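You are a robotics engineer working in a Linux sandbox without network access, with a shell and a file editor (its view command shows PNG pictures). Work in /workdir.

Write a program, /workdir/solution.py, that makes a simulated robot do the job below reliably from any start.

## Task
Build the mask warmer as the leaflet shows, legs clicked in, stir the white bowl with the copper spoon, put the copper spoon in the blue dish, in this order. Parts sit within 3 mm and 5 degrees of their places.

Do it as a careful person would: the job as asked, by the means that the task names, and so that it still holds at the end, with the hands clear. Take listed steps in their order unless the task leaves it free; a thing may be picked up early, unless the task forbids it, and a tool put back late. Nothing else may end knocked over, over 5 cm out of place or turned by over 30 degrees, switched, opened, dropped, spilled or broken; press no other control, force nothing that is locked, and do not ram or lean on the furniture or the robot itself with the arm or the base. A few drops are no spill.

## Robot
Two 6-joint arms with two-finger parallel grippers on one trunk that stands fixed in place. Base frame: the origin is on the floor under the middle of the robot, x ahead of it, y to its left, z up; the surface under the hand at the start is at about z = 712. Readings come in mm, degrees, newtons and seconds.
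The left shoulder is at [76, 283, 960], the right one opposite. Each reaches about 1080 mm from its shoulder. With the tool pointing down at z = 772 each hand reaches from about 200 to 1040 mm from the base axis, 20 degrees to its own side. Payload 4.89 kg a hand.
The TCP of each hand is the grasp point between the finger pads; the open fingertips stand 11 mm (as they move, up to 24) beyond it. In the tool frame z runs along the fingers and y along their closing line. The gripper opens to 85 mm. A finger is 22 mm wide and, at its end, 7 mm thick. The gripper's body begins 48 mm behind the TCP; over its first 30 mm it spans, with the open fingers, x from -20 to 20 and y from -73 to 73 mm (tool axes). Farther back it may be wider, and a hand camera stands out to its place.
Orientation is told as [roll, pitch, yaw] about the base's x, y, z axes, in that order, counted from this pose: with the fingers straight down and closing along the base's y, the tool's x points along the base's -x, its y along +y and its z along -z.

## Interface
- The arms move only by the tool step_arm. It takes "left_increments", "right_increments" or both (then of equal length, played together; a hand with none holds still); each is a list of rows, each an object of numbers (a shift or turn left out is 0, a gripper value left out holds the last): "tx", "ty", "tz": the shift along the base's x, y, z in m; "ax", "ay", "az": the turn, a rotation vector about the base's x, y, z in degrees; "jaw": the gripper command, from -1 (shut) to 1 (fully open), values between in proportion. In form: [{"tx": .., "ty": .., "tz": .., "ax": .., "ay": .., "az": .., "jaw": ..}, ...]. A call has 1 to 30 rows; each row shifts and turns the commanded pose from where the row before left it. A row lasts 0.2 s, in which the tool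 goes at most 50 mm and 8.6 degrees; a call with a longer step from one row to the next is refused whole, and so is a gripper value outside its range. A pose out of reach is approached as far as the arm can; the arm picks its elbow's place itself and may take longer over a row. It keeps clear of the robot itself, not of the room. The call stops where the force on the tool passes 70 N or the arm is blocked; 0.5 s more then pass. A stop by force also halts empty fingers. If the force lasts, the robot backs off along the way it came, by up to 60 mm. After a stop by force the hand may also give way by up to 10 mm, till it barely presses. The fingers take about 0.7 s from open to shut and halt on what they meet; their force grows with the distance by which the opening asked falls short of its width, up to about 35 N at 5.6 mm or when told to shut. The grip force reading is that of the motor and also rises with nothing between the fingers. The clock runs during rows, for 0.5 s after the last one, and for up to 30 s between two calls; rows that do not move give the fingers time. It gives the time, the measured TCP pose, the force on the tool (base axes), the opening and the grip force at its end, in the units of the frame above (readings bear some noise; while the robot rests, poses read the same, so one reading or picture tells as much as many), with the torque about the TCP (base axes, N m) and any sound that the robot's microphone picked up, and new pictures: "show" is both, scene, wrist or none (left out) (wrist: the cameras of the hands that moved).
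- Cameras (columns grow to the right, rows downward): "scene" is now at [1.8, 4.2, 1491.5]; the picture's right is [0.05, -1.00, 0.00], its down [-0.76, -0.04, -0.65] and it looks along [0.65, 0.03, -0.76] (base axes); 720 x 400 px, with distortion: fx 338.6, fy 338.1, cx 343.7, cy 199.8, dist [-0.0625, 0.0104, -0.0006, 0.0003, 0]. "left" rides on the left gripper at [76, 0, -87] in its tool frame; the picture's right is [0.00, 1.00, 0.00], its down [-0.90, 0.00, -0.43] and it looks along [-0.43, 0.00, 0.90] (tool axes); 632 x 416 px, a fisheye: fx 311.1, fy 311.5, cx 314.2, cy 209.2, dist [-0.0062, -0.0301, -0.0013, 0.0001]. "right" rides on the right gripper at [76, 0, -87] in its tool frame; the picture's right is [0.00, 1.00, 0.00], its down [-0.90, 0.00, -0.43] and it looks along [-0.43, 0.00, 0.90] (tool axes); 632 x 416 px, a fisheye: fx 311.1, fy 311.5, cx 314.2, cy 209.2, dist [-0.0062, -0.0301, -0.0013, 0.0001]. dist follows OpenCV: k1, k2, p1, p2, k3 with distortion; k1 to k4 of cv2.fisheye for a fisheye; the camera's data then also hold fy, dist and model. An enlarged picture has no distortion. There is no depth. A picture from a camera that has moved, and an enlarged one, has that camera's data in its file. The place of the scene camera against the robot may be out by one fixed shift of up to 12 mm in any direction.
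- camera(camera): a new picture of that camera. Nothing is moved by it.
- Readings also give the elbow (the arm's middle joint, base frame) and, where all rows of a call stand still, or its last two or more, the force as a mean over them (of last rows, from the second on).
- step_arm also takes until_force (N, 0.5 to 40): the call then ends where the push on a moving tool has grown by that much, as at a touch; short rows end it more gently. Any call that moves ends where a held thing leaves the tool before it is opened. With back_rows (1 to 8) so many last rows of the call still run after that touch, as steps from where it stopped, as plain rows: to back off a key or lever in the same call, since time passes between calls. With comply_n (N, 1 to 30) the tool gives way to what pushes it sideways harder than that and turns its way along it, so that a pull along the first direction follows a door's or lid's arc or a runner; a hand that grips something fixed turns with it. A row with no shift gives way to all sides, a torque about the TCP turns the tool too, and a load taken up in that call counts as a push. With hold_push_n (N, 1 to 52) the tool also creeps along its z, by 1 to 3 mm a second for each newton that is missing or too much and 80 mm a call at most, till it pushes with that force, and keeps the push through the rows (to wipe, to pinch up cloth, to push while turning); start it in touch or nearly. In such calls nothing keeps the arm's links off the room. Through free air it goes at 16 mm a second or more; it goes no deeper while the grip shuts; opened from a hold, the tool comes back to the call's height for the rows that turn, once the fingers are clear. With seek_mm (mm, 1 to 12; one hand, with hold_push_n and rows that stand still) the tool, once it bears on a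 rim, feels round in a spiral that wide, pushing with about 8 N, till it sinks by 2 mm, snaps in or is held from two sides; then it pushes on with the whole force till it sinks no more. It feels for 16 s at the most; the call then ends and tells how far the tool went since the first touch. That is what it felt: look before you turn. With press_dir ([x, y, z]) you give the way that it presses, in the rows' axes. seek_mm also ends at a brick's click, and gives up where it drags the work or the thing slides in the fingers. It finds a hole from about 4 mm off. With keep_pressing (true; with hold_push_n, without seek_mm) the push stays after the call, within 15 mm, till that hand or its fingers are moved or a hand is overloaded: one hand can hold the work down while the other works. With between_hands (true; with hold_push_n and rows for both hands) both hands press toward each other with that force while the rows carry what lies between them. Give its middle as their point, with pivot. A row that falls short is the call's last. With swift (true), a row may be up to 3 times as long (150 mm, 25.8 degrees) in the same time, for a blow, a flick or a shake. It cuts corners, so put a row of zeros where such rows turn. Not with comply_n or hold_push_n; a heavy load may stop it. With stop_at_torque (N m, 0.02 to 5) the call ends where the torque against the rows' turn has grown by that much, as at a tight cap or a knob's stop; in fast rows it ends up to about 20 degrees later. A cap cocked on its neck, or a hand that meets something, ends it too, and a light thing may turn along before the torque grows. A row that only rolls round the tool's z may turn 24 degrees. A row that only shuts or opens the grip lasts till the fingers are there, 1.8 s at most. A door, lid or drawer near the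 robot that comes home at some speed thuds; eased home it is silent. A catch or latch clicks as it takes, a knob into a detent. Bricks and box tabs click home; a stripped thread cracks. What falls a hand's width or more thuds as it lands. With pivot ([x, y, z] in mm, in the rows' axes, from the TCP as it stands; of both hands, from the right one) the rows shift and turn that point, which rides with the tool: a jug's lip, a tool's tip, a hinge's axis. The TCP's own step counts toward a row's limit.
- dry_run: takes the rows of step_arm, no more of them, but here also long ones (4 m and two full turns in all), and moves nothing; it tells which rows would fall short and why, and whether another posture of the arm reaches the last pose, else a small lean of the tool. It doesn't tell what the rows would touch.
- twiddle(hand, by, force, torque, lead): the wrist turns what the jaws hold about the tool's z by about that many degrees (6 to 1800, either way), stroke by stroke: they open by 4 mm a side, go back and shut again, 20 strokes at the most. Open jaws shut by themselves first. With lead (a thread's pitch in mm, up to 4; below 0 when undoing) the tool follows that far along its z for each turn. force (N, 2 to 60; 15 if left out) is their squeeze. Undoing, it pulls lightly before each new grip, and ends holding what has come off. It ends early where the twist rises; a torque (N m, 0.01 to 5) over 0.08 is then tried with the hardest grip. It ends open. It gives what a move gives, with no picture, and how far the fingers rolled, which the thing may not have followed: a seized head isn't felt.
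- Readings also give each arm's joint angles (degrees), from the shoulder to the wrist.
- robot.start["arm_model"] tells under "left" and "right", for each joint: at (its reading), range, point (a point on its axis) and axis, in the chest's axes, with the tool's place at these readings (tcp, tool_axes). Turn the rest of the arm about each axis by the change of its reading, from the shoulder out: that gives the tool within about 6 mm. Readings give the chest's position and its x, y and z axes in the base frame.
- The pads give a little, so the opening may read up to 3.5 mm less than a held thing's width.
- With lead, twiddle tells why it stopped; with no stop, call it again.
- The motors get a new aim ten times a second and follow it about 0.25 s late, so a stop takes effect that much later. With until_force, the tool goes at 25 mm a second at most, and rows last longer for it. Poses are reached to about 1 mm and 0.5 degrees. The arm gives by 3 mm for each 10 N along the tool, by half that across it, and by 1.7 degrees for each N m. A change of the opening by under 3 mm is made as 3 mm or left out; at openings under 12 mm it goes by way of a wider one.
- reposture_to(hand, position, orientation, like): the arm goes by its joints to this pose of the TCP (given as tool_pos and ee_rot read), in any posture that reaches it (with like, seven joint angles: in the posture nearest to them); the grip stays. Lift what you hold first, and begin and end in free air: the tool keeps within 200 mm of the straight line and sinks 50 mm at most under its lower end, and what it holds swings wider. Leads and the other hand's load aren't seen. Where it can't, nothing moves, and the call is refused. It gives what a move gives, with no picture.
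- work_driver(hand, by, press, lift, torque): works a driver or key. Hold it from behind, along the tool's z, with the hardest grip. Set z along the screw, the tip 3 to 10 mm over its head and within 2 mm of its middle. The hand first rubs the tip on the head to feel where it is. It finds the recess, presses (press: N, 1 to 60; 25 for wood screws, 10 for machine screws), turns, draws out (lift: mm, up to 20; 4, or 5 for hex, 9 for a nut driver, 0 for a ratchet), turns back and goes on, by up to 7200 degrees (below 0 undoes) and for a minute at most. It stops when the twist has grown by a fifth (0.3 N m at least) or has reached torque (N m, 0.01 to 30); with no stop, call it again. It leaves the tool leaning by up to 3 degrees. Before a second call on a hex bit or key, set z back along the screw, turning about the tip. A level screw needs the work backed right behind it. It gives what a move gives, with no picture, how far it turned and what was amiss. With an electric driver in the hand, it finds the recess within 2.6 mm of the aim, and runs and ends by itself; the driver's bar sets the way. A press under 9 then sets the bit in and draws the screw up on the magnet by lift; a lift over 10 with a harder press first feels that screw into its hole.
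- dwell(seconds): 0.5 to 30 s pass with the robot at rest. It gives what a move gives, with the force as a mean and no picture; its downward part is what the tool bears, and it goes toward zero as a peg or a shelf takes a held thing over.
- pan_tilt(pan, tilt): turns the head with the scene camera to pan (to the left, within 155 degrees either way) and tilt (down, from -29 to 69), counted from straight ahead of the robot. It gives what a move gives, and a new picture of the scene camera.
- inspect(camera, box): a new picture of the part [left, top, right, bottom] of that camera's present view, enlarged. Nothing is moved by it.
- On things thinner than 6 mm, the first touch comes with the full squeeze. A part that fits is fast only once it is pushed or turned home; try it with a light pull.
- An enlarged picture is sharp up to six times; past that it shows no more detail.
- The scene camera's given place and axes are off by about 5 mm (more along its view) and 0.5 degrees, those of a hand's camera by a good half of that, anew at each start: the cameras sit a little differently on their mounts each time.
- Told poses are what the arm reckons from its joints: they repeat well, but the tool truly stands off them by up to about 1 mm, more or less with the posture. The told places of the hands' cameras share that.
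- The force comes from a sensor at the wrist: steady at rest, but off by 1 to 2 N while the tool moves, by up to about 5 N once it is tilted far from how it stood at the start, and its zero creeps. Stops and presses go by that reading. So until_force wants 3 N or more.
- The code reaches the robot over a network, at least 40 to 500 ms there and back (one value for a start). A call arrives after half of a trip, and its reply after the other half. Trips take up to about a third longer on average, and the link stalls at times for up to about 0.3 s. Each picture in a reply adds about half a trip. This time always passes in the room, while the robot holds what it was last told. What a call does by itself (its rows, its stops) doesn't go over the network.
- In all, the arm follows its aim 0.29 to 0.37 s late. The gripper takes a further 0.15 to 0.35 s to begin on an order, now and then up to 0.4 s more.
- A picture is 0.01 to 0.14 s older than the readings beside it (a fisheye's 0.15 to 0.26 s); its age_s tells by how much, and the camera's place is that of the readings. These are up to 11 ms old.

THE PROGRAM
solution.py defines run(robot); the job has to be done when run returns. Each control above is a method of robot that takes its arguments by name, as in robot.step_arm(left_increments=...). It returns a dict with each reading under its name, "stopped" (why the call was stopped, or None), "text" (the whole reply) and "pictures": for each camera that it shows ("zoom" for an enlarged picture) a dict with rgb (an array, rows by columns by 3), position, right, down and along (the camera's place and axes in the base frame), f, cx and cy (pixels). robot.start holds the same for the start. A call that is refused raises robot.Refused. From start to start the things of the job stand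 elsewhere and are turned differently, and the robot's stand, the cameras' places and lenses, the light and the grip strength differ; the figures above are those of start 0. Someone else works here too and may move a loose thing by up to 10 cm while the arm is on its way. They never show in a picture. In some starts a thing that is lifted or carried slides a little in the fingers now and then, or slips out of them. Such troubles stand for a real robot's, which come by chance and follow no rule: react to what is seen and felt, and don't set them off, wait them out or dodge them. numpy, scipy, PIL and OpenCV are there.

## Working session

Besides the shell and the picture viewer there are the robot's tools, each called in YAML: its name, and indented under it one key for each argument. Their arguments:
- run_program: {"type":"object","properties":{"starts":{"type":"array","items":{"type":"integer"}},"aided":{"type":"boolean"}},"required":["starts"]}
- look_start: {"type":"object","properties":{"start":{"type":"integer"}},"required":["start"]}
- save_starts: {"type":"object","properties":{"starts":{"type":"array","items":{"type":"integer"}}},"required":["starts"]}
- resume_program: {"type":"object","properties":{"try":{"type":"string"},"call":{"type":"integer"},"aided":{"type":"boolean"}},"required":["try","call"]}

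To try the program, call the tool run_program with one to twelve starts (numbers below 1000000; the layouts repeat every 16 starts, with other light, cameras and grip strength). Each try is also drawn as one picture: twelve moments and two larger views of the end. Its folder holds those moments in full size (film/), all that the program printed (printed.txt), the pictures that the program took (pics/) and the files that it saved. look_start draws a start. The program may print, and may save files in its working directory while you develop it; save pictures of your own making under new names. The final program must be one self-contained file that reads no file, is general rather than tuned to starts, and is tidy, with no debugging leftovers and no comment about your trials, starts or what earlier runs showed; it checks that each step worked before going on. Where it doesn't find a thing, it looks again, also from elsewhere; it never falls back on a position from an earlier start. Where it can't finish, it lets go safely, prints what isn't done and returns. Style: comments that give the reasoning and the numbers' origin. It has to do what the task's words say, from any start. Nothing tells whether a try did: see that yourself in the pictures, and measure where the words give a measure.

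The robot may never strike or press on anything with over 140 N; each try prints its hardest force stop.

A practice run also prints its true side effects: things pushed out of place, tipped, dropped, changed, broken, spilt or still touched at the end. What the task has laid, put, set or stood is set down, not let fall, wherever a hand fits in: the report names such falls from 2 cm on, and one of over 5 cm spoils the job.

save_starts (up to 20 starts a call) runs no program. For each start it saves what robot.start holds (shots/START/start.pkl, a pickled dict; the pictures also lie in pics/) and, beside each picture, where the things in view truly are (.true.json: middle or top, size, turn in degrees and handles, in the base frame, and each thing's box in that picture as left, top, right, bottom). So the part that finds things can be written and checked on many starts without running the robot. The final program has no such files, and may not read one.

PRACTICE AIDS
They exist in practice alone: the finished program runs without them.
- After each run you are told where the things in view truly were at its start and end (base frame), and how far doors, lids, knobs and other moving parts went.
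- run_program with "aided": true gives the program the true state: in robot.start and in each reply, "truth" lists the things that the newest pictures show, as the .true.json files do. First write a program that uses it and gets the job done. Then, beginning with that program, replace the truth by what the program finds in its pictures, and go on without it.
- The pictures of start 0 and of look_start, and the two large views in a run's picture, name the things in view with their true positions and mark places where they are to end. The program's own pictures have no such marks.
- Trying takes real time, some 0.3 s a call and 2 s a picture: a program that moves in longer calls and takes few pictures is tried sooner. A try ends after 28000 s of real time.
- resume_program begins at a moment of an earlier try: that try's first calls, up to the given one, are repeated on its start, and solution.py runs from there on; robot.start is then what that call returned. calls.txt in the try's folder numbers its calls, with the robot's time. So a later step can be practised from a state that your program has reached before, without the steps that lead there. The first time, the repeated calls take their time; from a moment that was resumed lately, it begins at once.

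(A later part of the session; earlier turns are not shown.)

```bash
cd /workdir; ls; ls dev; ls runs | tail -10; ls runs/028_start0; wc -l dev/p*.py
```

```text
dev
pics
runs
shots
solution.py
start0
all.py
blob.py
build.sh
dbg.py
e.py
e1.py
e2.py
e3.py
e4.py
e5.py
final.py
fixes.pkl
geo.pkl
geo.py
h.py
kin.py
layouts.json
lib0.py
mont.py
obs.py
p1_geom.py
p2_shapes.py
p3_vision.py
p4_arm.py
p5_world.py
p6_job.py
t1.py
t2.py
t3.py
t4.py
t5.py
util.py
vt.py
019_start0
020_start0
021_start0
022_start0
023_start0
024_start0
025_start0
026_start0
027_start0
028_start0
calls.txt
film
film.png
pics
printed.txt
s00.png
s01.png
s02.png
s03.png
s04.png
s05.png
s06.png
s07.png
s08.png
s09.png
s10.png
s11.png
s12.png
s13.png
s14.png
s15.png
s16.png
s17.png
solution.py
tags.txt
   68 dev/p1_geom.py
  178 dev/p2_shapes.py
  212 dev/p3_vision.py
  115 dev/p4_arm.py
  228 dev/p5_world.py
  309 dev/p6_job.py
 1110 total
```

```bash
cd /workdir/dev; cat p1_geom.py p2_shapes.py
```

```text
import functools
import itertools

import cv2
import numpy as np
from scipy.ndimage import median_filter
from scipy.optimize import least_squares
from scipy.spatial.transform import Rotation


# ------------------------------------------------------------------ poses
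# A pose is a 4x4 matrix, in mm, in the base frame unless it is said otherwise.

TABLE = 712.0
UP = np.array([0.0, 0.0, 1.0])
inv = np.linalg.inv
norm = np.linalg.norm


def turn(vector):
    """Rotation matrix of a rotation vector in degrees."""
    return Rotation.from_rotvec(np.asarray(vector, float), degrees=True).as_matrix()


def turn_vector(R):
    return Rotation.from_matrix(R[:3, :3]).as_rotvec(degrees=True)


def pose(place=(0, 0, 0), R=np.eye(3)):
    T = np.eye(4)
    T[:3, :3], T[:3, 3] = R, place
    return T


def flat(x, y, z, yaw=0.0):
    return pose((x, y, z), turn(yaw * UP))


def raised(T, height):
    return pose(height * UP) @ T


def nudged(T, d):
    """T shifted by d[:3] and turned about its own origin by d[3:] (degrees)."""
    return pose(T[:3, 3] + d[:3], turn(d[3:]) @ T[:3, :3])


def apply(T, points):
    return np.asarray(points, float) @ T[:3, :3].T + T[:3, 3]


def heading(vector):
    return np.degrees(np.arctan2(vector[1], vector[0]))


def tilt(T):
    """Angle between a part's own up and the vertical."""
    return np.degrees(np.arccos(np.clip(T[2, 2], -1, 1)))


def apart(A, B):
    """Level distance between two poses."""
    return norm(A[:2, 3] - B[:2, 3])


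def wrap(angle, period=360):
    return (angle + period / 2) % period - period / 2


# ------------------------------------------------------------------ shapes
# The parts are found by their edges, which hold up under any light. Each shape has its
# origin in the middle of its underside. The sizes were measured in enlarged pictures.

def line(*corners, step=3.0):
    """Points along a chain of corners, each with its direction."""
    rows = []
    for a, b in itertools.pairwise(np.array(corners, float)):
        count = max(1, round(norm(b - a) / step))
        share = (np.arange(count)[:, None] + 0.5) / count
        rows.append(np.hstack([a + share * (b - a), np.tile((b - a) / norm(b - a), (count, 1))]))
    return np.vstack(rows)


def circle(radius, z, x=0.0, y=0.0):
    a = np.linspace(0, 2 * np.pi, int(np.clip(3 * radius, 20, 90)), endpoint=False)
    c, s = np.cos(a), np.sin(a)
    return np.column_stack([x + radius * c, y + radius * s, z + 0 * a, -s, c, 0 * a])


def oblong(x, y, z, corner=0.0):
    """A rectangle of these half sizes with rounded corners."""
    angles = np.radians(np.linspace(0, 90, 5 if corner else 1))
    ring = [(sx * (x - corner) + corner * np.cos(a + k * np.pi / 2),
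             sy * (y - corner) + corner * np.sin(a + k * np.pi / 2), z)
            for k, (sx, sy) in enumerate([(1, 1), (-1, 1), (-1, -1), (1, -1)]) for a in angles]
    return line(*ring, ring[0])


class Box:
    def __init__(self, low, high):
        self.low, self.high = np.minimum(low, high), np.maximum(low, high)

    def crossed(self, start, way):
        a, b = (self.low - start) / way, (self.high - start) / way
        enter, leave = np.minimum(a, b).max(1), np.maximum(a, b).min(1)
        return np.maximum(enter, 0) < np.minimum(leave, 1)

    def points(self):
        """Points on its faces, closer together than a leg is thick."""
        ticks = [np.linspace(a, b, int((b - a) / 9) + 2) for a, b in zip(self.low, self.high)]
        grid = np.stack(np.meshgrid(*ticks), -1).reshape(-1, 3)
        return grid[((grid == self.low) | (grid == self.high)).any(1)]


class Tube:
    """An upright tube, solid if its inner radius is 0."""

    def __init__(self, inner, outer, low, high):
        self.inner, self.outer, self.low, self.high = inner, outer, low, high

    def crossed(self, start, way):
        ends = np.clip((np.array([[self.low], [self.high]]) - start[:, 2]) / way[:, 2], 0, 1)
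        first, last = ends.min(0), ends.max(0)
        nearest = -(start[:, :2] * way[:, :2]).sum(1) / (way[:, :2] ** 2).sum(1)
        radii = [norm(start[:, :2] + t[:, None] * way[:, :2], axis=1)
                 for t in (first, last, np.clip(nearest, first, last))]
        return (first < last) & (radii[2] < self.outer) & (np.maximum(*radii[:2]) >= self.inner)

    def points(self):
        return np.vstack([circle(self.outer, z)[:, :3] for z in (self.low, self.high)])


class Shape:
    """edges: points with directions. solids: what hides edges. walls: round walls, whose outline
    depends on the viewpoint, as (radius, z) below and above. period: the turn after which it
    looks the same (0 if round). colour: a test, and points where it should hold."""

    def __init__(self, name, edges, solids=(), walls=(), period=0, colour=None, patch=None):
        self.name, self.edges = name, np.vstack(edges)
        self.solids, self.walls, self.period = solids, walls, period
        self.colour, self.patch = colour, patch
        self.radius = norm(self.edges[:, :2], axis=1).max()
        self.points = np.vstack([self.edges[::3, :3], *(solid.points() for solid in solids)])
        self.height = self.points[:, 2].max()

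    def outline(self, T, eye):
        """The edges as seen from the point eye, in the shape's own frame."""
        eye = apply(inv(T), eye)
        rows = [self.edges]
        for (r0, z0), (r1, z1) in self.walls:
            slope = (r1 - r0) / (z1 - z0)
            reach = (r0 + slope * (eye[2] - z0)) / max(norm(eye[:2]), 1e-6)
            if abs(reach) < 1:
                for side in (-1, 1):
                    a = np.arctan2(eye[1], eye[0]) + side * np.arccos(reach)
                    out = np.array([np.cos(a), np.sin(a), 0])
                    rows.append(line(r0 * out + z0 * UP, r1 * out + z1 * UP, step=2.0))
        return np.vstack(rows)


def disc(inner, outer, z):
    return np.vstack([circle(r, z)[::3, :3] for r in np.linspace(inner, outer, 3)])


# Colours are told against the table around the thing, which takes the light's own colour out:
# how much lighter, redder (red over green) and yellower (green over blue), in logarithms.
def glass_red(light, red, yellow):
    return (light < -0.2) & (red > 0.26)


def wax(light, red, yellow):
    return (light > 0.02) & (red < 0.09) & (yellow - red > 0.08)


def oil(light, red, yellow):
    return yellow > 0.3


def blue(light, red, yellow):
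    return (light > -0.3) & (red + yellow < -0.3)


def slate(light, red, yellow):
    return (light < -0.1) & (red + yellow < -0.15)


def walnut(light, red, yellow):
    return (light < -0.2) & (red > 0)


def copper(light, red, yellow):
    return red > 0.11


SOCKETS = [(x, y) for x in (-52, 52) for y in (-52, 52)]
SLOTS = [(x, 0) for x in (-75, -25, 25, 75)]
BASE = Shape("base", [oblong(75, 75, 20), circle(25, 20)] + [circle(4.5, 20, *s) for s in SOCKETS],
             [Box((-74, -74, 0), (74, 74, 19.5))], period=90,
             colour=slate, patch=disc(35, 65, 20))
BLOCK = Shape("leg block", [oblong(100, 25, 20)], [Box((-99, -24, 0), (99, 24, 19.5))], period=180,
              colour=walnut, patch=oblong(92, 18, 20)[::2, :3])
CUP = Shape("cup", [circle(24, 30), circle(21, 30), circle(24, 0)], [Tube(21.5, 23.5, 0, 29.5)],
            [((24, 0), (24, 30))], colour=glass_red, patch=disc(17, 22, 30))
CANDLE = Shape("candle", [circle(18.9, 39.3), circle(18.9, 1)], [Tube(0, 18.4, 0, 39)],
               [((19, 1), (19, 39))], colour=wax, patch=disc(5, 14, 40))
LEG = Shape("leg", [circle(7, 77), circle(7, 11)], [Tube(0, 3.5, 0, 11), Tube(0, 6.7, 11, 76.5), Tube(0, 3.2, 77, 89)],
            [((7, 11), (7, 77))])
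PLATE = Shape("plate", [oblong(70, 70, 5), circle(20, 5), circle(55.5, 18.5), circle(53.5, 16)]
              + [circle(4, 5, *s) for s in SOCKETS],
              [Box((-69, -69, 0), (69, 69, 4.5)), Tube(54.5, 57.5, 5, 17.5)], period=90)
BOWL = Shape("bowl", [circle(61.2, 63), circle(59, 64.5), circle(49, 22), circle(50.2, 0.7)],
             [Tube(0, 49.8, 0, 20), Tube(51.5, 54, 20, 45), Tube(54, 57, 45, 58), Tube(56.5, 60.5, 58, 62.5)],
             colour=oil, patch=disc(30, 44, 22))
DISH = Shape("dish", [oblong(107, 37, 13, 18)], [Box((-100, -30, 0), (100, 30, 3))], period=180,
             colour=blue, patch=oblong(80, 15, 5)[::2, :3])
# One side of the spoon, from the end of its handle to the tip of its bowl: x, half width, z.
SPOON_SIDE = np.array([
    (-87.5, 0, 2), (-85, 4.2, 2), (-80, 6.2, 2.5), (-64, 6, 5), (-44, 5, 8), (-24, 3.5, 11.8), (-4, 2.8, 15),
    (16, 2, 14.5), (26, 2, 11), (34.5, 2, 8), (37, 7, 8), (44, 12.8, 8), (53, 15.9, 8), (62, 16.5, 8),
    (73, 14, 8), (82, 8.5, 8), (87.5, 0, 8)])
SPOON = Shape("spoon", [line(*SPOON_SIDE), line(*SPOON_SIDE * (1, -1, 1))], period=360,
              colour=copper, patch=np.vstack([line((-75, 0, 4), (0, 0, 15))[:, :3],
                                                 disc(4, 11, 6) + (60, 0, 0)]))


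def fingertip(gap):
    """How far the fingertips stand beyond the TCP: the linkage swings them on an arc."""
    return np.interp(gap, [0, 14, 25, 37, 48, 60, 85], [23.9, 24.4, 24.0, 22.8, 21.2, 18.8, 11.1])


def hand_solids(gap):
    """The gripper in the tool frame, a little oversize, for masking it in its camera's pictures."""
    tip, half = fingertip(gap), gap / 2
    solids = [Box((-40, -48, -260), (40, 48, -62))]
    for s in (-1, 1):
        solids += [Box((-13, s * (half - 0.7), tip - 40), (13, s * (half + 10), tip + 2)),
                   Box((-11, s * half, tip - 40), (11, s * (half + 17), tip - 5)),
                   Box((-21, s * (half - 1), tip - 60), (21, s * (half + 24), tip - 38)),
                   Box((-21, s * 5, -85), (21, s * (67 + gap / 9), tip - 56))]
    return solids


@functools.cache
def hand_points(gap):
    """Points all over the gripper and the housing of its camera, in the tool frame."""
    return np.vstack([box.points() for box in [*hand_solids(gap), Box((45, -24, -125), (102, 24, -70))]])
```

```bash
cd /workdir/dev; cat p3_vision.py
```

```text
# ------------------------------------------------------------------ pictures

class View:
    """A picture with its camera. blockers: (pose, solids) of what rides with that camera."""

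    def __init__(self, picture, blockers=()):
        self.picture, self.blockers = picture, list(blockers)
        axes = np.column_stack([picture[k] for k in ("right", "down", "along")])
        self.camera = pose(picture["position"], axes)

    def logs(self):
        """In logarithms an edge is as strong in shade as in the sun; the 20 keeps the grain down."""
        return np.log(cv2.GaussianBlur(np.float32(self.picture["rgb"]), (0, 0), 0.8) + 20)

    def project(self, points):
        c = self.picture
        x, y, z = np.moveaxis(apply(inv(self.camera), points), -1, 0)
        if c.get("model") == "fisheye":
            r = np.hypot(x, y) + 1e-9
            a = np.arctan2(r, z)
            scale = np.where(a < 1.05, a * np.polyval([*c["dist"][::-1], 1], a * a), 9) / r
        else:
            scale = 1 / np.maximum(z, 1e-3)
            if c.get("model") == "radial":
                # Only for aiming enlargements, so the tiny tangential terms are left out.
                scale = scale * np.polyval([c["dist"][1], c["dist"][0], 1], (x * x + y * y) * scale ** 2)
        return np.stack([c["f"] * x * scale + c["cx"], c.get("fy", c["f"]) * y * scale + c["cy"]], -1)

    def inside(self, pixels, border=3):
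        return ((pixels >= border) & (pixels < np.array(self.picture["rgb"].shape[1::-1]) - border)).all(-1)

    def sees(self, points, blockers=()):
        """Which points are in the picture and not behind one of the solids."""
        eye = self.camera[:3, 3]
        seen = self.inside(self.project(points))
        starts = points + 0.8 * (eye - points) / norm(eye - points, axis=1, keepdims=True)
        for T, solids in [*self.blockers, *blockers]:
            start = apply(inv(T), starts)
            way = apply(inv(T), eye) - start + 1e-7
            for solid in solids:
                seen &= ~solid.crossed(start, way)
        return seen

    def pixel(self, point):
        """The size of a pixel at that point, in mm."""
        return norm(point - self.camera[:3, 3]) / self.picture["f"]

    def tints(self):
        """Each pixel's lightness, redness and yellowness against the median of the 30 cm around it."""
        cell = max(4.0, 20 * self.picture["f"] / (self.camera[2, 3] - TABLE))
        coarse = cv2.resize(self.logs, None, fx=1 / cell, fy=1 / cell, interpolation=cv2.INTER_AREA)
        around = cv2.resize(median_filter(coarse, (15, 15, 1)), self.logs.shape[1::-1])
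        return (self.logs - around) @ np.float32([[1 / 3, 1, 0], [1 / 3, -1, 1], [1 / 3, 0, -1]])

    def tinted(self, colour, points):
        """Which of these points (rows by columns of them) pass that colour test."""
        pixels = self.project(points)
        return colour(*np.moveaxis(sample(self.tints, pixels), -1, 0)) & self.inside(pixels)


def stitched(tiles):
    """One picture from enlargements that share their camera's place and axes."""
    f = tiles[0]["f"]
    corners = np.vstack([(np.array([(0, 0), t["rgb"].shape[1::-1]]) - (t["cx"], t["cy"])) * f / t["f"]
                         for t in tiles])
    (left, top), (width, height) = corners.min(0), np.ptp(corners, axis=0).astype(int)
    rgb = np.zeros((height, width, 3), np.uint8)
    for t in tiles:
        k = f / t["f"]
        shift = np.array([[k, 0, -left - k * t["cx"]], [0, k, -top - k * t["cy"]]])
        cv2.warpAffine(np.uint8(t["rgb"]), shift, (width, height), rgb, borderMode=cv2.BORDER_TRANSPARENT)
    return dict(tiles[0], rgb=rgb, fy=f, cx=-left, cy=-top)


def sample(image, pixels):
    return cv2.remap(image, np.clip(pixels, -9, 9999).astype(np.float32), None, cv2.INTER_LINEAR,
                     borderMode=cv2.BORDER_REPLICATE)


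def edge_matches(view, shape, T, window, others=()):
    """For each visible edge point of the shape at T, the picture's edge within window mm of it.
    Gives the points (shape frame), the edges' pixels, their normals, and whether one was found."""
    rows = shape.outline(T, view.camera[:3, 3])
    rows = rows[view.sees(apply(T, rows[:, :3]), [(T, shape.solids), *others])]
    if not len(rows):
        return np.zeros((0, 3)), np.zeros((0, 2)), np.zeros((0, 2)), np.zeros(0, bool)
    pixels = view.project(apply(T, rows[:, :3]))
    along = view.project(apply(T, rows[:, :3] + 0.1 * rows[:, 3:])) - pixels
    along /= norm(along, axis=1, keepdims=True) + 1e-12
    normal = along[:, ::-1] * (1, -1)
    span = max(2.0, window / view.pixel(T[:3, 3]))
    offsets = np.arange(-np.ceil(span) - 2, np.ceil(span) + 2.1, 0.5)
    across = pixels[:, None] + offsets[:, None] * normal[:, None]
    profile = np.mean([sample(view.logs, across + k * along[:, None]) for k in (-1.5, 0, 1.5)], 0)
    slope = norm(profile[:, 2:] - profile[:, :-2], axis=2)
    before, here, after, offsets = slope[:, :-2], slope[:, 1:-1], slope[:, 2:], offsets[2:-2]
    # The table's grain and soft shadows stay under 0.02 a pixel. Of several edges a strong,
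    # near one is taken.
    peak = (here >= before) & (here > after) & (here > 0.02) & (abs(offsets) <= span)
    merit = peak * np.sqrt(here) * np.exp(-(offsets / span) ** 2)
    index = np.arange(len(rows)), merit.argmax(1)
    curve = np.minimum(before[index] - 2 * here[index] + after[index], -1e-9)
    offset = offsets[index[1]] + np.clip(0.25 * (before[index] - after[index]) / curve, -0.5, 0.5)
    return rows[:, :3], pixels + offset[:, None] * normal, normal, merit.max(1) > 0


def misses(view, T, matches):
    """How far, in pixels, the shape at T lies from the edges that were matched."""
    points, edges, normal, found = matches
    return ((view.project(apply(T, points[found])) - edges[found]) * normal[found]).sum(1)


def agreement(view, shape, T, others=()):
    """The share of the shape's visible edge points that lie on an edge, and their number."""
    matches = edge_matches(view, shape, T, 1.0, others)
    close = abs(misses(view, T, matches)) < max(1.2, 0.5 / view.pixel(T[:3, 3]))
    return close.sum() / max(1, len(matches[0])), len(matches[0])


def fit(view, shape, T, freedom, others=(), windows=(4, 2, 1, 1)):
    """Draws the shape from T onto the picture's edges. freedom holds the ways in which it may
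    move, one a row, each as long as such a move is likely to be."""
    freedom = np.array(freedom, float)
    x, unit = np.zeros(len(freedom)), np.eye(len(freedom))
    for window in windows:
        matches = edge_matches(view, shape, nudged(T, x @ freedom), window, others)
        scale = max(0.6, window / 4 / view.pixel(T[:3, 3]))
        for _ in range(3):
            miss, *moved = [misses(view, nudged(T, (x + d) @ freedom), matches) / scale for d in (0, *0.01 * unit)]
            slopes = (moved - miss) / 0.01
            # Stray edges count less. Neighbours err alike, so all together count as 20 readings.
            weights = 20 / max(20, len(miss)) / (1 + miss ** 2)
            x -= np.linalg.solve(slopes * weights @ slopes.T + unit, slopes * weights @ miss + x)
    return nudged(T, x @ freedom)


def wide_fit(view, shape, T, freedom, others=()):
    """fit draws the shape over no more than some 3 mm, so it is begun anew from either side along
    each freedom, for as long as that makes clearly more of the edges agree."""
    T = fit(view, shape, T, freedom, others)
    share = agreement(view, shape, T, others)[0]
    while True:
        tries = [fit(view, shape, nudged(T, k * np.array(way)), freedom, others)
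                 for way in freedom for k in (-3, -2, -1, 0, 1, 2, 3)]
        shares = [agreement(view, shape, other, others)[0] for other in tries]
        if max(shares) < share + 0.04:
            return T
        T, share = tries[np.argmax(shares)], max(shares)


def on_table(shape, shift=10.0):
    """The freedom of a thing that stands: it slides, and turns unless it is round."""
    return np.diag([shift, shift, 0, 0, 0, 6])[[0, 1, 5] if shape.period else [0, 1]]


def colour_share(view, shape, T, others=()):
    if shape.colour is None:
        return 1.0
    points = apply(T, shape.patch)
    points = points[view.sees(points, others)]
    return view.tinted(shape.colour, points[None]).mean() if len(points) else 0.0


def search(view, shape, centre, reach, cell, count=4):
    """The likeliest poses of a shape that stands at the height of centre, within reach of it.
    The picture is redrawn as a plan at each height where the shape has edges, and the edges of
    the plan are matched against the shape's, at every place and turn."""
    rim = int(shape.radius / cell) + 2
    ticks = np.arange(-int(reach / cell) - rim, int(reach / cell) + rim + 1) * cell
    grid = np.stack([*np.meshgrid(ticks, ticks), np.zeros((len(ticks),) * 2)], -1) + centre
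    rows = shape.edges[(shape.edges[:, 2] > 1.5)]
    levels = np.round(rows[:, 2] / 4)
    smooth = cv2.GaussianBlur(view.logs, (0, 0), max(0.3, 0.35 * cell / view.pixel(centre)))
    plans = {}
    for level in np.unique(levels):
        pixels = view.project(grid + rows[levels == level, 2].mean() * UP)
        dy, dx = np.gradient(sample(smooth, pixels), axis=(0, 1))
        # Directions as doubled angles, so that light-to-dark and dark-to-light count alike;
        # the strength levels off, so that a faint whole outline beats a bright piece of one.
        weight = view.inside(pixels) / ((dx * dx + dy * dy).sum(2) + 0.04 ** 2)
        plans[level] = [cv2.GaussianBlur(np.float32(weight * part.sum(2)), (0, 0), 0.8)
                        for part in (dx * dx - dy * dy, 2 * dx * dy)]
    if shape.colour:
        tinted = np.float32(view.tinted(shape.colour, grid + shape.patch[:, 2].mean() * UP))

    def match(plan, points, values):
        stamp = np.zeros((2 * rim + 1,) * 2, np.float32)
        cells = np.round(points[:, :2] / cell).astype(int) + rim
        np.add.at(stamp, (cells[:, 1], cells[:, 0]), values)
        return cv2.matchTemplate(plan, stamp, cv2.TM_CCORR)

    yaws = np.arange(0, shape.period or 1, np.degrees(2 * cell / shape.radius) if shape.period else 1)
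    best, best_yaw = -np.inf, 0.0
    for yaw in yaws:
        R = turn(yaw * UP)
        doubled = 2 * (np.arctan2(rows[:, 4], rows[:, 3]) + np.radians(yaw + 90))
        score = sum(match(plan, rows[levels == level, :3] @ R.T, wave(doubled[levels == level]) / len(rows))
                    for level, pair in plans.items() for plan, wave in zip(pair, (np.cos, np.sin)))
        if shape.colour:
            score = score * (0.3 + 0.7 * match(tinted, shape.patch @ R.T, 1 / len(shape.patch)))
        best, best_yaw = np.maximum(score, best), np.where(score > best, yaw, best_yaw)
    places = grid[rim:-rim, rim:-rim]
    found = []
    for _ in range(count):
        index = np.unravel_index(best.argmax(), best.shape)
        found.append((float(best[index]), flat(*places[index], best_yaw[index])))
        best[norm(places - places[index], axis=2) < 0.4 * shape.radius] = -np.inf
    return found
```

```bash
cd /workdir/dev; cat p4_arm.py p5_world.py
```

```text
# ------------------------------------------------------------------ the arm

DOWN = np.diag([-1.0, 1.0, -1.0])
# From arm_model: where the left arm's first two axes cross.
SHOULDER = np.array([60.0, 420.0, 960.0])


class Trouble(Exception):
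    """A step did not go as it should."""


def tool(yaw, lean=(0, 0)):
    """The tool's axes: leant about its own level x and y, and then turned about the vertical."""
    return turn(yaw * UP) @ turn((*lean, 0)) @ DOWN


def posture(T):
    """For the left tool at T: the arm's direction, the span from its shoulder to its wrist, and
    the last joint's angle. The lengths are those of arm_model."""
    wrist = T[:3, 3] - 242 * T[:3, 2] - SHOULDER
    azimuth = np.arctan2(wrist[1], wrist[0]) + np.arcsin(min(1, 134 / norm(wrist[:2])))
    side = np.array([-np.sin(azimuth), np.cos(azimuth), 0])
    link = np.cross(T[:3, 2], side)
    link /= norm(link)
    roll = heading((-link @ T[:3, 0], -link @ T[:3, 1]))
    return np.degrees(azimuth), norm(wrist + 134 * side - 100 * link), roll


def within_reach(T):
    """The arm is straight at 817 mm and its last joint ends at 175 degrees; both get a margin."""
    _, span, roll = posture(T)
    return span < 795 and abs(roll) < 160


def route(start, goal, step):
    """Poses from start to goal that begin and end gently, no more than step mm and 7 degrees apart.
    Yaw and lean change apart from each other, so a level load stays level, and the yaw goes the
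    way round that the last joint can follow."""
    ends = []
    for T in (start, goal):
        _, _, z, w = Rotation.from_matrix(T[:3, :3] @ DOWN).as_quat()
        azimuth, _, roll = posture(T)
        yaw = azimuth + roll + wrap(2 * heading((w, z)) - azimuth - roll)
        ends.append(np.array([*T[:3, 3], yaw, *turn_vector(turn(-yaw * UP) @ T[:3, :3] @ DOWN)[:2]]))
    change = ends[1] - ends[0]
    count = int(1.5 * max(norm(change[:3]) / step, norm(change[3:]) / 7)) + 1
    shares = np.arange(1, count + 1) / count
    return [pose(p[:3], tool(p[3], p[4:])) for p in ends[0] + np.outer(shares ** 2 * (3 - 2 * shares), change)]


class Arm:
    def __init__(self, robot, side):
        self.robot, self.side, self.reply = robot, side, robot.start

    @property
    def pose(self):
        R = Rotation.from_euler("xyz", self.reply[f"{self.side}_ee_rot"], degrees=True).as_matrix()
        return pose(self.reply[f"{self.side}_tool_pos"], R @ DOWN)

    @property
    def gap(self):
        return self.reply[f"{self.side}_grip_width"]

    def play(self, rows, **options):
        """Plays the rows and tells why they were stopped, if they were."""
        for first in range(0, len(rows), 30):
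            self.reply = self.robot.step_arm(**{f"{self.side}_increments": rows[first:first + 30]}, **options)
            if self.reply["stopped"]:
                break
        return self.reply["stopped"]

    def rows(self, poses):
        """Rows are counted from the measured pose, which also makes up for sag and backlash."""
        steps = [(*(b[:3, 3] - a[:3, 3]) / 1000, *turn_vector(b[:3, :3] @ a[:3, :3].T))
                 for a, b in itertools.pairwise([self.pose, *poses])]
        return [dict(zip(("tx", "ty", "tz", "ax", "ay", "az"), map(float, step))) for step in steps]

    def follow(self, poses):
        """Goes through free air. The still rows let the arm come to rest for a picture."""
        for _ in range(2):
            stopped = self.play(self.rows(poses) + [{}, {}])
            if stopped:
                raise Trouble(stopped)
            if norm(self.pose[:3, 3] - poses[-1][:3, 3]) < 3:
                return
            poses = route(self.pose, poses[-1], 15)
        raise Trouble("the arm fell short of its aim")

    def move(self, goal, step=40):
        self.follow(route(self.pose, goal, step))

    def lower(self, goal, step, force):
        """Goes straight to goal at step mm a row, and tells whether a touch ended that early."""
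        change = goal[:3, 3] - self.pose[:3, 3]
        count = int(norm(change) / step) + 1
        poses = [pose(self.pose[:3, 3] + change * (k + 1) / count, self.pose[:3, :3]) for k in range(count)]
        return bool(self.play(self.rows(poses) + [{}], until_force=force))

    def push(self, force, **options):
        """Pushes straight down, and tells whether something was heard to snap in."""
        self.play([{}] * 6, hold_push_n=force, press_dir=[0, 0, -1], **options)
        return "heard: snap" in self.reply["text"]

    def ease_off(self):
        """Takes back a push, which leaves the aim about half a millimetre too deep for each newton."""
        for _ in range(3):
            force = self.reply[f"{self.side}_ft_force"][2]
            if force > 2.5:
                self.play([{"tz": force * 0.48 / 2000}] * 2 + [{}, {}])

    def open(self, gap):
        """Sets the fingers gap mm apart; 0 shuts them with their whole force."""
        self.play([{"jaw": gap / 42.5 - 1}, {}])


# ------------------------------------------------------------------ what stands where

# Beside the robot and high up, where the arms hide nothing of the table from the head.
PARK = {"left": (450, 540, 1150), "right": (330, -620, 1150)}


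class Thing:
    """A thing's pose is kept relative to what carries it (another thing, the arm, or None for the
    table), so that it goes along when that moves."""

    def __init__(self, shape, T, support=None):
        self.shape = shape
        self.put(T, support)

    def put(self, T, support):
        self.support, self.local = support, inv(support.pose) @ T if support else T

    @property
    def pose(self):
        return self.support.pose @ self.local if self.support else self.local

    @property
    def middle(self):
        return apply(self.pose, self.shape.height / 2 * UP)

    @property
    def top(self):
        return apply(self.pose, self.shape.points)[:, 2].max()

    def seen_at(self, T):
        """Takes over a pose from a picture: of the turns that look alike, the nearest to the old one."""
        turned = heading((inv(self.pose) @ T)[:, 0])
        alike = turned - wrap(turned, self.shape.period) if self.shape.period else turned
        self.put(T @ flat(0, 0, 0, -alike), self.support)


class Cell:
    """The arm, the cameras and all that is known about the things on the table."""

    def __init__(self, robot):
        self.robot, self.arm = robot, Arm(robot, "left")
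        self.things, self.table = [], TABLE
        self.lens = View(robot.start["pictures"]["left"])
        self.mount = inv(self.arm.pose) @ self.lens.camera
        self.mount_error = np.zeros(6)

    @property
    def load(self):
        return next((t for t in self.things if t.support is self.arm), None)

    def solids(self, but=()):
        return [(t.pose, t.shape.solids) for t in self.things if t not in but]

    # -------------------------------------------------------------- moving

    def bulk(self, gap):
        """Points that outline the hand and its load, in the tool frame."""
        load = [apply(self.load.local, self.load.shape.points)] if self.load else []
        return np.vstack([hand_points(gap), *load])

    def clear(self, T, gap, but):
        """Whether the hand can come straight down to T without meeting the table or a thing."""
        points = apply(T, hand_points(gap))
        return points[:, 2].min() > self.table - 3 and not any(
            solid.crossed(apply(inv(P), points), np.tile(200 * P[2, :3] + 1e-7, (len(points), 1))).any()
            for P, solids in self.solids(but) for solid in solids)

    def travel(self, goal):
        """Goes up, across and down to goal, no higher than it takes to clear the things on the way."""
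        step = 40 if not self.load else 22 if self.load.shape is BOWL else 32
        bulk, start = self.bulk(self.arm.gap)[::7], self.arm.pose
        height = self.table
        for T in [start, *route(start, goal, 40)]:
            points = apply(T, bulk)
            tops = [t.top for t in self.things if t is not self.load
                    and norm(points[:, :2] - t.pose[:2, 3], axis=1).min() < t.shape.radius + 30]
            height = max(height, max(tops, default=self.table) + 18 + T[2, 3] - points[:, 2].min())
        stops = [start, *(raised(T, max(0, height - T[2, 3])) for T in (start, goal)), goal]
        self.arm.follow([T for a, b in itertools.pairwise(stops) for T in route(a, b, step)])

    # -------------------------------------------------------------- seeing

    def aimed(self, picture=None, hand=None):
        """A view of the hand's camera, put right by the mount's error. Without a picture it only
        tells what would be seen."""
        hand = self.arm.pose if hand is None else hand
        view = View(picture or self.lens.picture, [(hand, hand_solids(self.arm.gap))])
        told = view.camera if picture else hand @ self.mount
        view.camera = nudged(told, (self.mount_error.reshape(2, 3) @ hand[:3, :3].T).ravel())
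        return view

    def look(self, point, radius):
        """A picture of all within radius of a point: enlarged, unless that needs the whole view."""
        view = self.aimed()
        size = np.array(view.picture["rgb"].shape[1::-1])
        half = max(55, int(radius / view.pixel(point)))
        if half > 140:
            return self.aimed(self.robot.camera(camera="left")["pictures"]["left"])
        x, y = np.clip(view.project(point), half, size - half).astype(int).tolist()
        reply = self.robot.inspect(camera="left", box=[x - half, y - half, x + half, y + half])
        return self.aimed(reply["pictures"]["zoom"])

    def overview(self):
        """The table from the head, with the arm out of the way, in four enlarged quarters."""
        self.travel(pose(PARK["left"], self.arm.pose[:3, :3] if self.load else tool(0)))
        whole = View(self.robot.start["pictures"]["scene"])
        pixels = whole.project([(x, y, self.table) for x in (270, 700, 1150) for y in (-520, 0, 560)])
        size = whole.picture["rgb"].shape[1::-1]
        xs, ys = np.linspace(np.clip(pixels.min(0), 0, size), np.clip(pixels.max(0), 0, size), 3).T.astype(int)
        boxes = [[int(v) for v in (xs[i], ys[j], xs[i + 1], ys[j + 1])] for i in (0, 1) for j in (0, 1)]
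        return View(stitched([self.robot.inspect(camera="scene", box=b)["pictures"]["zoom"] for b in boxes]))

    def guesses(self, overview, shape):
        """Where the overview suggests that a thing stands, the likeliest place first."""
        found = search(overview, shape, np.array([700, 0, self.table]), 480, 2.5 if shape.period else 2, 8)
        # The head's camera may be a centimetre off, so the match is judged with the height left free.
        freedom = [*on_table(shape), (0, 0, 8, 0, 0, 0)]
        merits = [score * agreement(overview, shape, fit(overview, shape, T, freedom))[0] for score, T in found]
        return [found[i][1] for i in np.argsort(merits)[::-1]]

    def viewpoint(self, point, distance, roll=0):
        """A pose of the hand that shows the point from that distance, leaning no more than the
        reach asks for. A load stays level, and the point is looked at beside it."""
        azimuth = posture(pose(point, DOWN))[0]
        if self.load:
            sight = (-0.1, -np.clip(self.load.local[1, 3] / 130, -0.4, 0.4), 0.92)
            options = [turn(yaw * UP) @ self.arm.pose[:3, :3] for yaw in sorted(range(-180, 180, 20), key=abs)]
        else:
            sight = (-0.37, 0, 0.93)
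            options = [turn(turn(azimuth * UP) @ (0, -lean, 0)) @ tool(azimuth + roll) for lean in range(0, 50, 5)]
        for R in options:
            T = pose(point - R @ (distance * np.array(sight) + self.mount[:3, 3]), R)
            if within_reach(T):
                return T
        raise Trouble("it is out of reach")

    def recognise(self, view, thing, T, freedom, windows=(4, 2, 1, 1)):
        """The thing's pose near T, or None if the picture doesn't bear it out."""
        others = self.solids(but=[thing])
        T = fit(view, thing.shape, T, freedom, others, windows)
        share, count = agreement(view, thing.shape, T, others)
        return T if count >= 25 and share > 0.5 else None

    def confirm(self, thing):
        """Checks from here that a thing stands about where it was, and notes its exact place."""
        view = self.look(thing.middle, thing.shape.radius + 25)
        T = self.recognise(view, thing, thing.pose, on_table(thing.shape, 5))
        if T is not None:
            thing.seen_at(T)
        return T is not None

    def spot(self, thing, point, reach):
        """Looks for a thing within reach of a point, and notes where it stands."""
        shape = thing.shape
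        middle = point + shape.height / 2 * UP
        self.travel(self.viewpoint(middle, 270 + reach / 2))
        view = self.look(middle, shape.radius + reach + 15)
        for _, guess in search(view, shape, point, reach, 1.25 + reach / 200):
            T = self.recognise(view, thing, guess, on_table(shape))
            # Colours are told against the table, so they only count for what stands on it.
            if T is not None and (thing.support or colour_share(view, shape, T) > 0.12):
                thing.seen_at(T)
                return True
        return False

    def locate(self, thing):
        """Finds a thing: where it was last seen, then as far around as someone may have moved it,
        then wherever a new overview suggests."""
        if not self.load:
            self.arm.open(85)
        if thing.support:
            self.locate(thing.support)
            if self.confirm(thing) or self.spot(thing, thing.pose[:3, 3], 20):
                return
            thing.put(flat(*thing.pose[:2, 3], self.table), None)
        last = thing.pose[:3, 3]
        if self.spot(thing, last, 35) or self.spot(thing, last, 140):
            return
        for guess in self.guesses(self.overview(), thing.shape)[:3]:
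            if self.spot(thing, guess[:3, 3], 60):
                return
        raise Trouble(f"the {thing.shape.name} was not found")

    def calibrate(self, base):
        """The hand's camera sits up to 7 mm off its told place, mostly along its view. Seen with the
        hand turned three ways, the base is in one place only for the right error of the mount."""
        self.mount_error = np.zeros(6)
        shots = []
        for roll in (-90, 0, 90):
            middle = apply(base.pose, (0, 0, BASE.height))
            self.travel(self.viewpoint(middle, 260, roll))
            view = self.look(middle, 120)
            T = search(view, BASE, base.pose[:3, 3], 30, 1.5, 1)[0][1]
            T = self.recognise(view, base, T, np.diag([10, 10, 6, 0.4, 0.4, 3]), (6, 4, 2, 1, 1))
            if T is None:
                raise Trouble("the base was not where it had been")
            base.seen_at(T)
            shots.append((view.picture, self.arm.pose, edge_matches(view, BASE, base.pose, 1)))
            base.seen_at(flat(*T[:2, 3], self.table, heading(T[:, 0])))

        def residuals(x):
            self.mount_error = x[:6] * (2, 2, 5, 0.3, 0.3, 0.3)
            T = nudged(base.pose, x[6:] @ on_table(BASE))
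            return np.concatenate([x, *(misses(self.aimed(p, hand), T, m) / 8 for p, hand, m in shots)])

        x = least_squares(residuals, np.zeros(9), loss="soft_l1").x
        if np.percentile(8 * abs(residuals(x)), 80) > 2:
            raise Trouble("the base moved while it was measured")
        base.seen_at(nudged(base.pose, x[6:] @ on_table(BASE)))

    def feel_table(self, base):
        """One view can't tell a height from the camera's error along its view, so the shut
        fingertips touch the top of the base, between its recess and its edge."""
        spot = apply(base.pose, (50, 0, BASE.height))
        goal = pose(spot + fingertip(0) * UP, tool(posture(pose(spot, DOWN))[0]))
        self.arm.open(0)
        self.travel(raised(goal, 20))
        if not self.arm.lower(raised(goal, -15), 2, 4):
            raise Trouble("the base was not felt")
        step = self.arm.pose[2, 3] - goal[2, 3]
        self.table += step
        for thing in self.things:
            if not thing.support:
                thing.put(raised(thing.pose, step), None)
        self.arm.move(raised(self.arm.pose, 30))
        self.arm.open(85)
```

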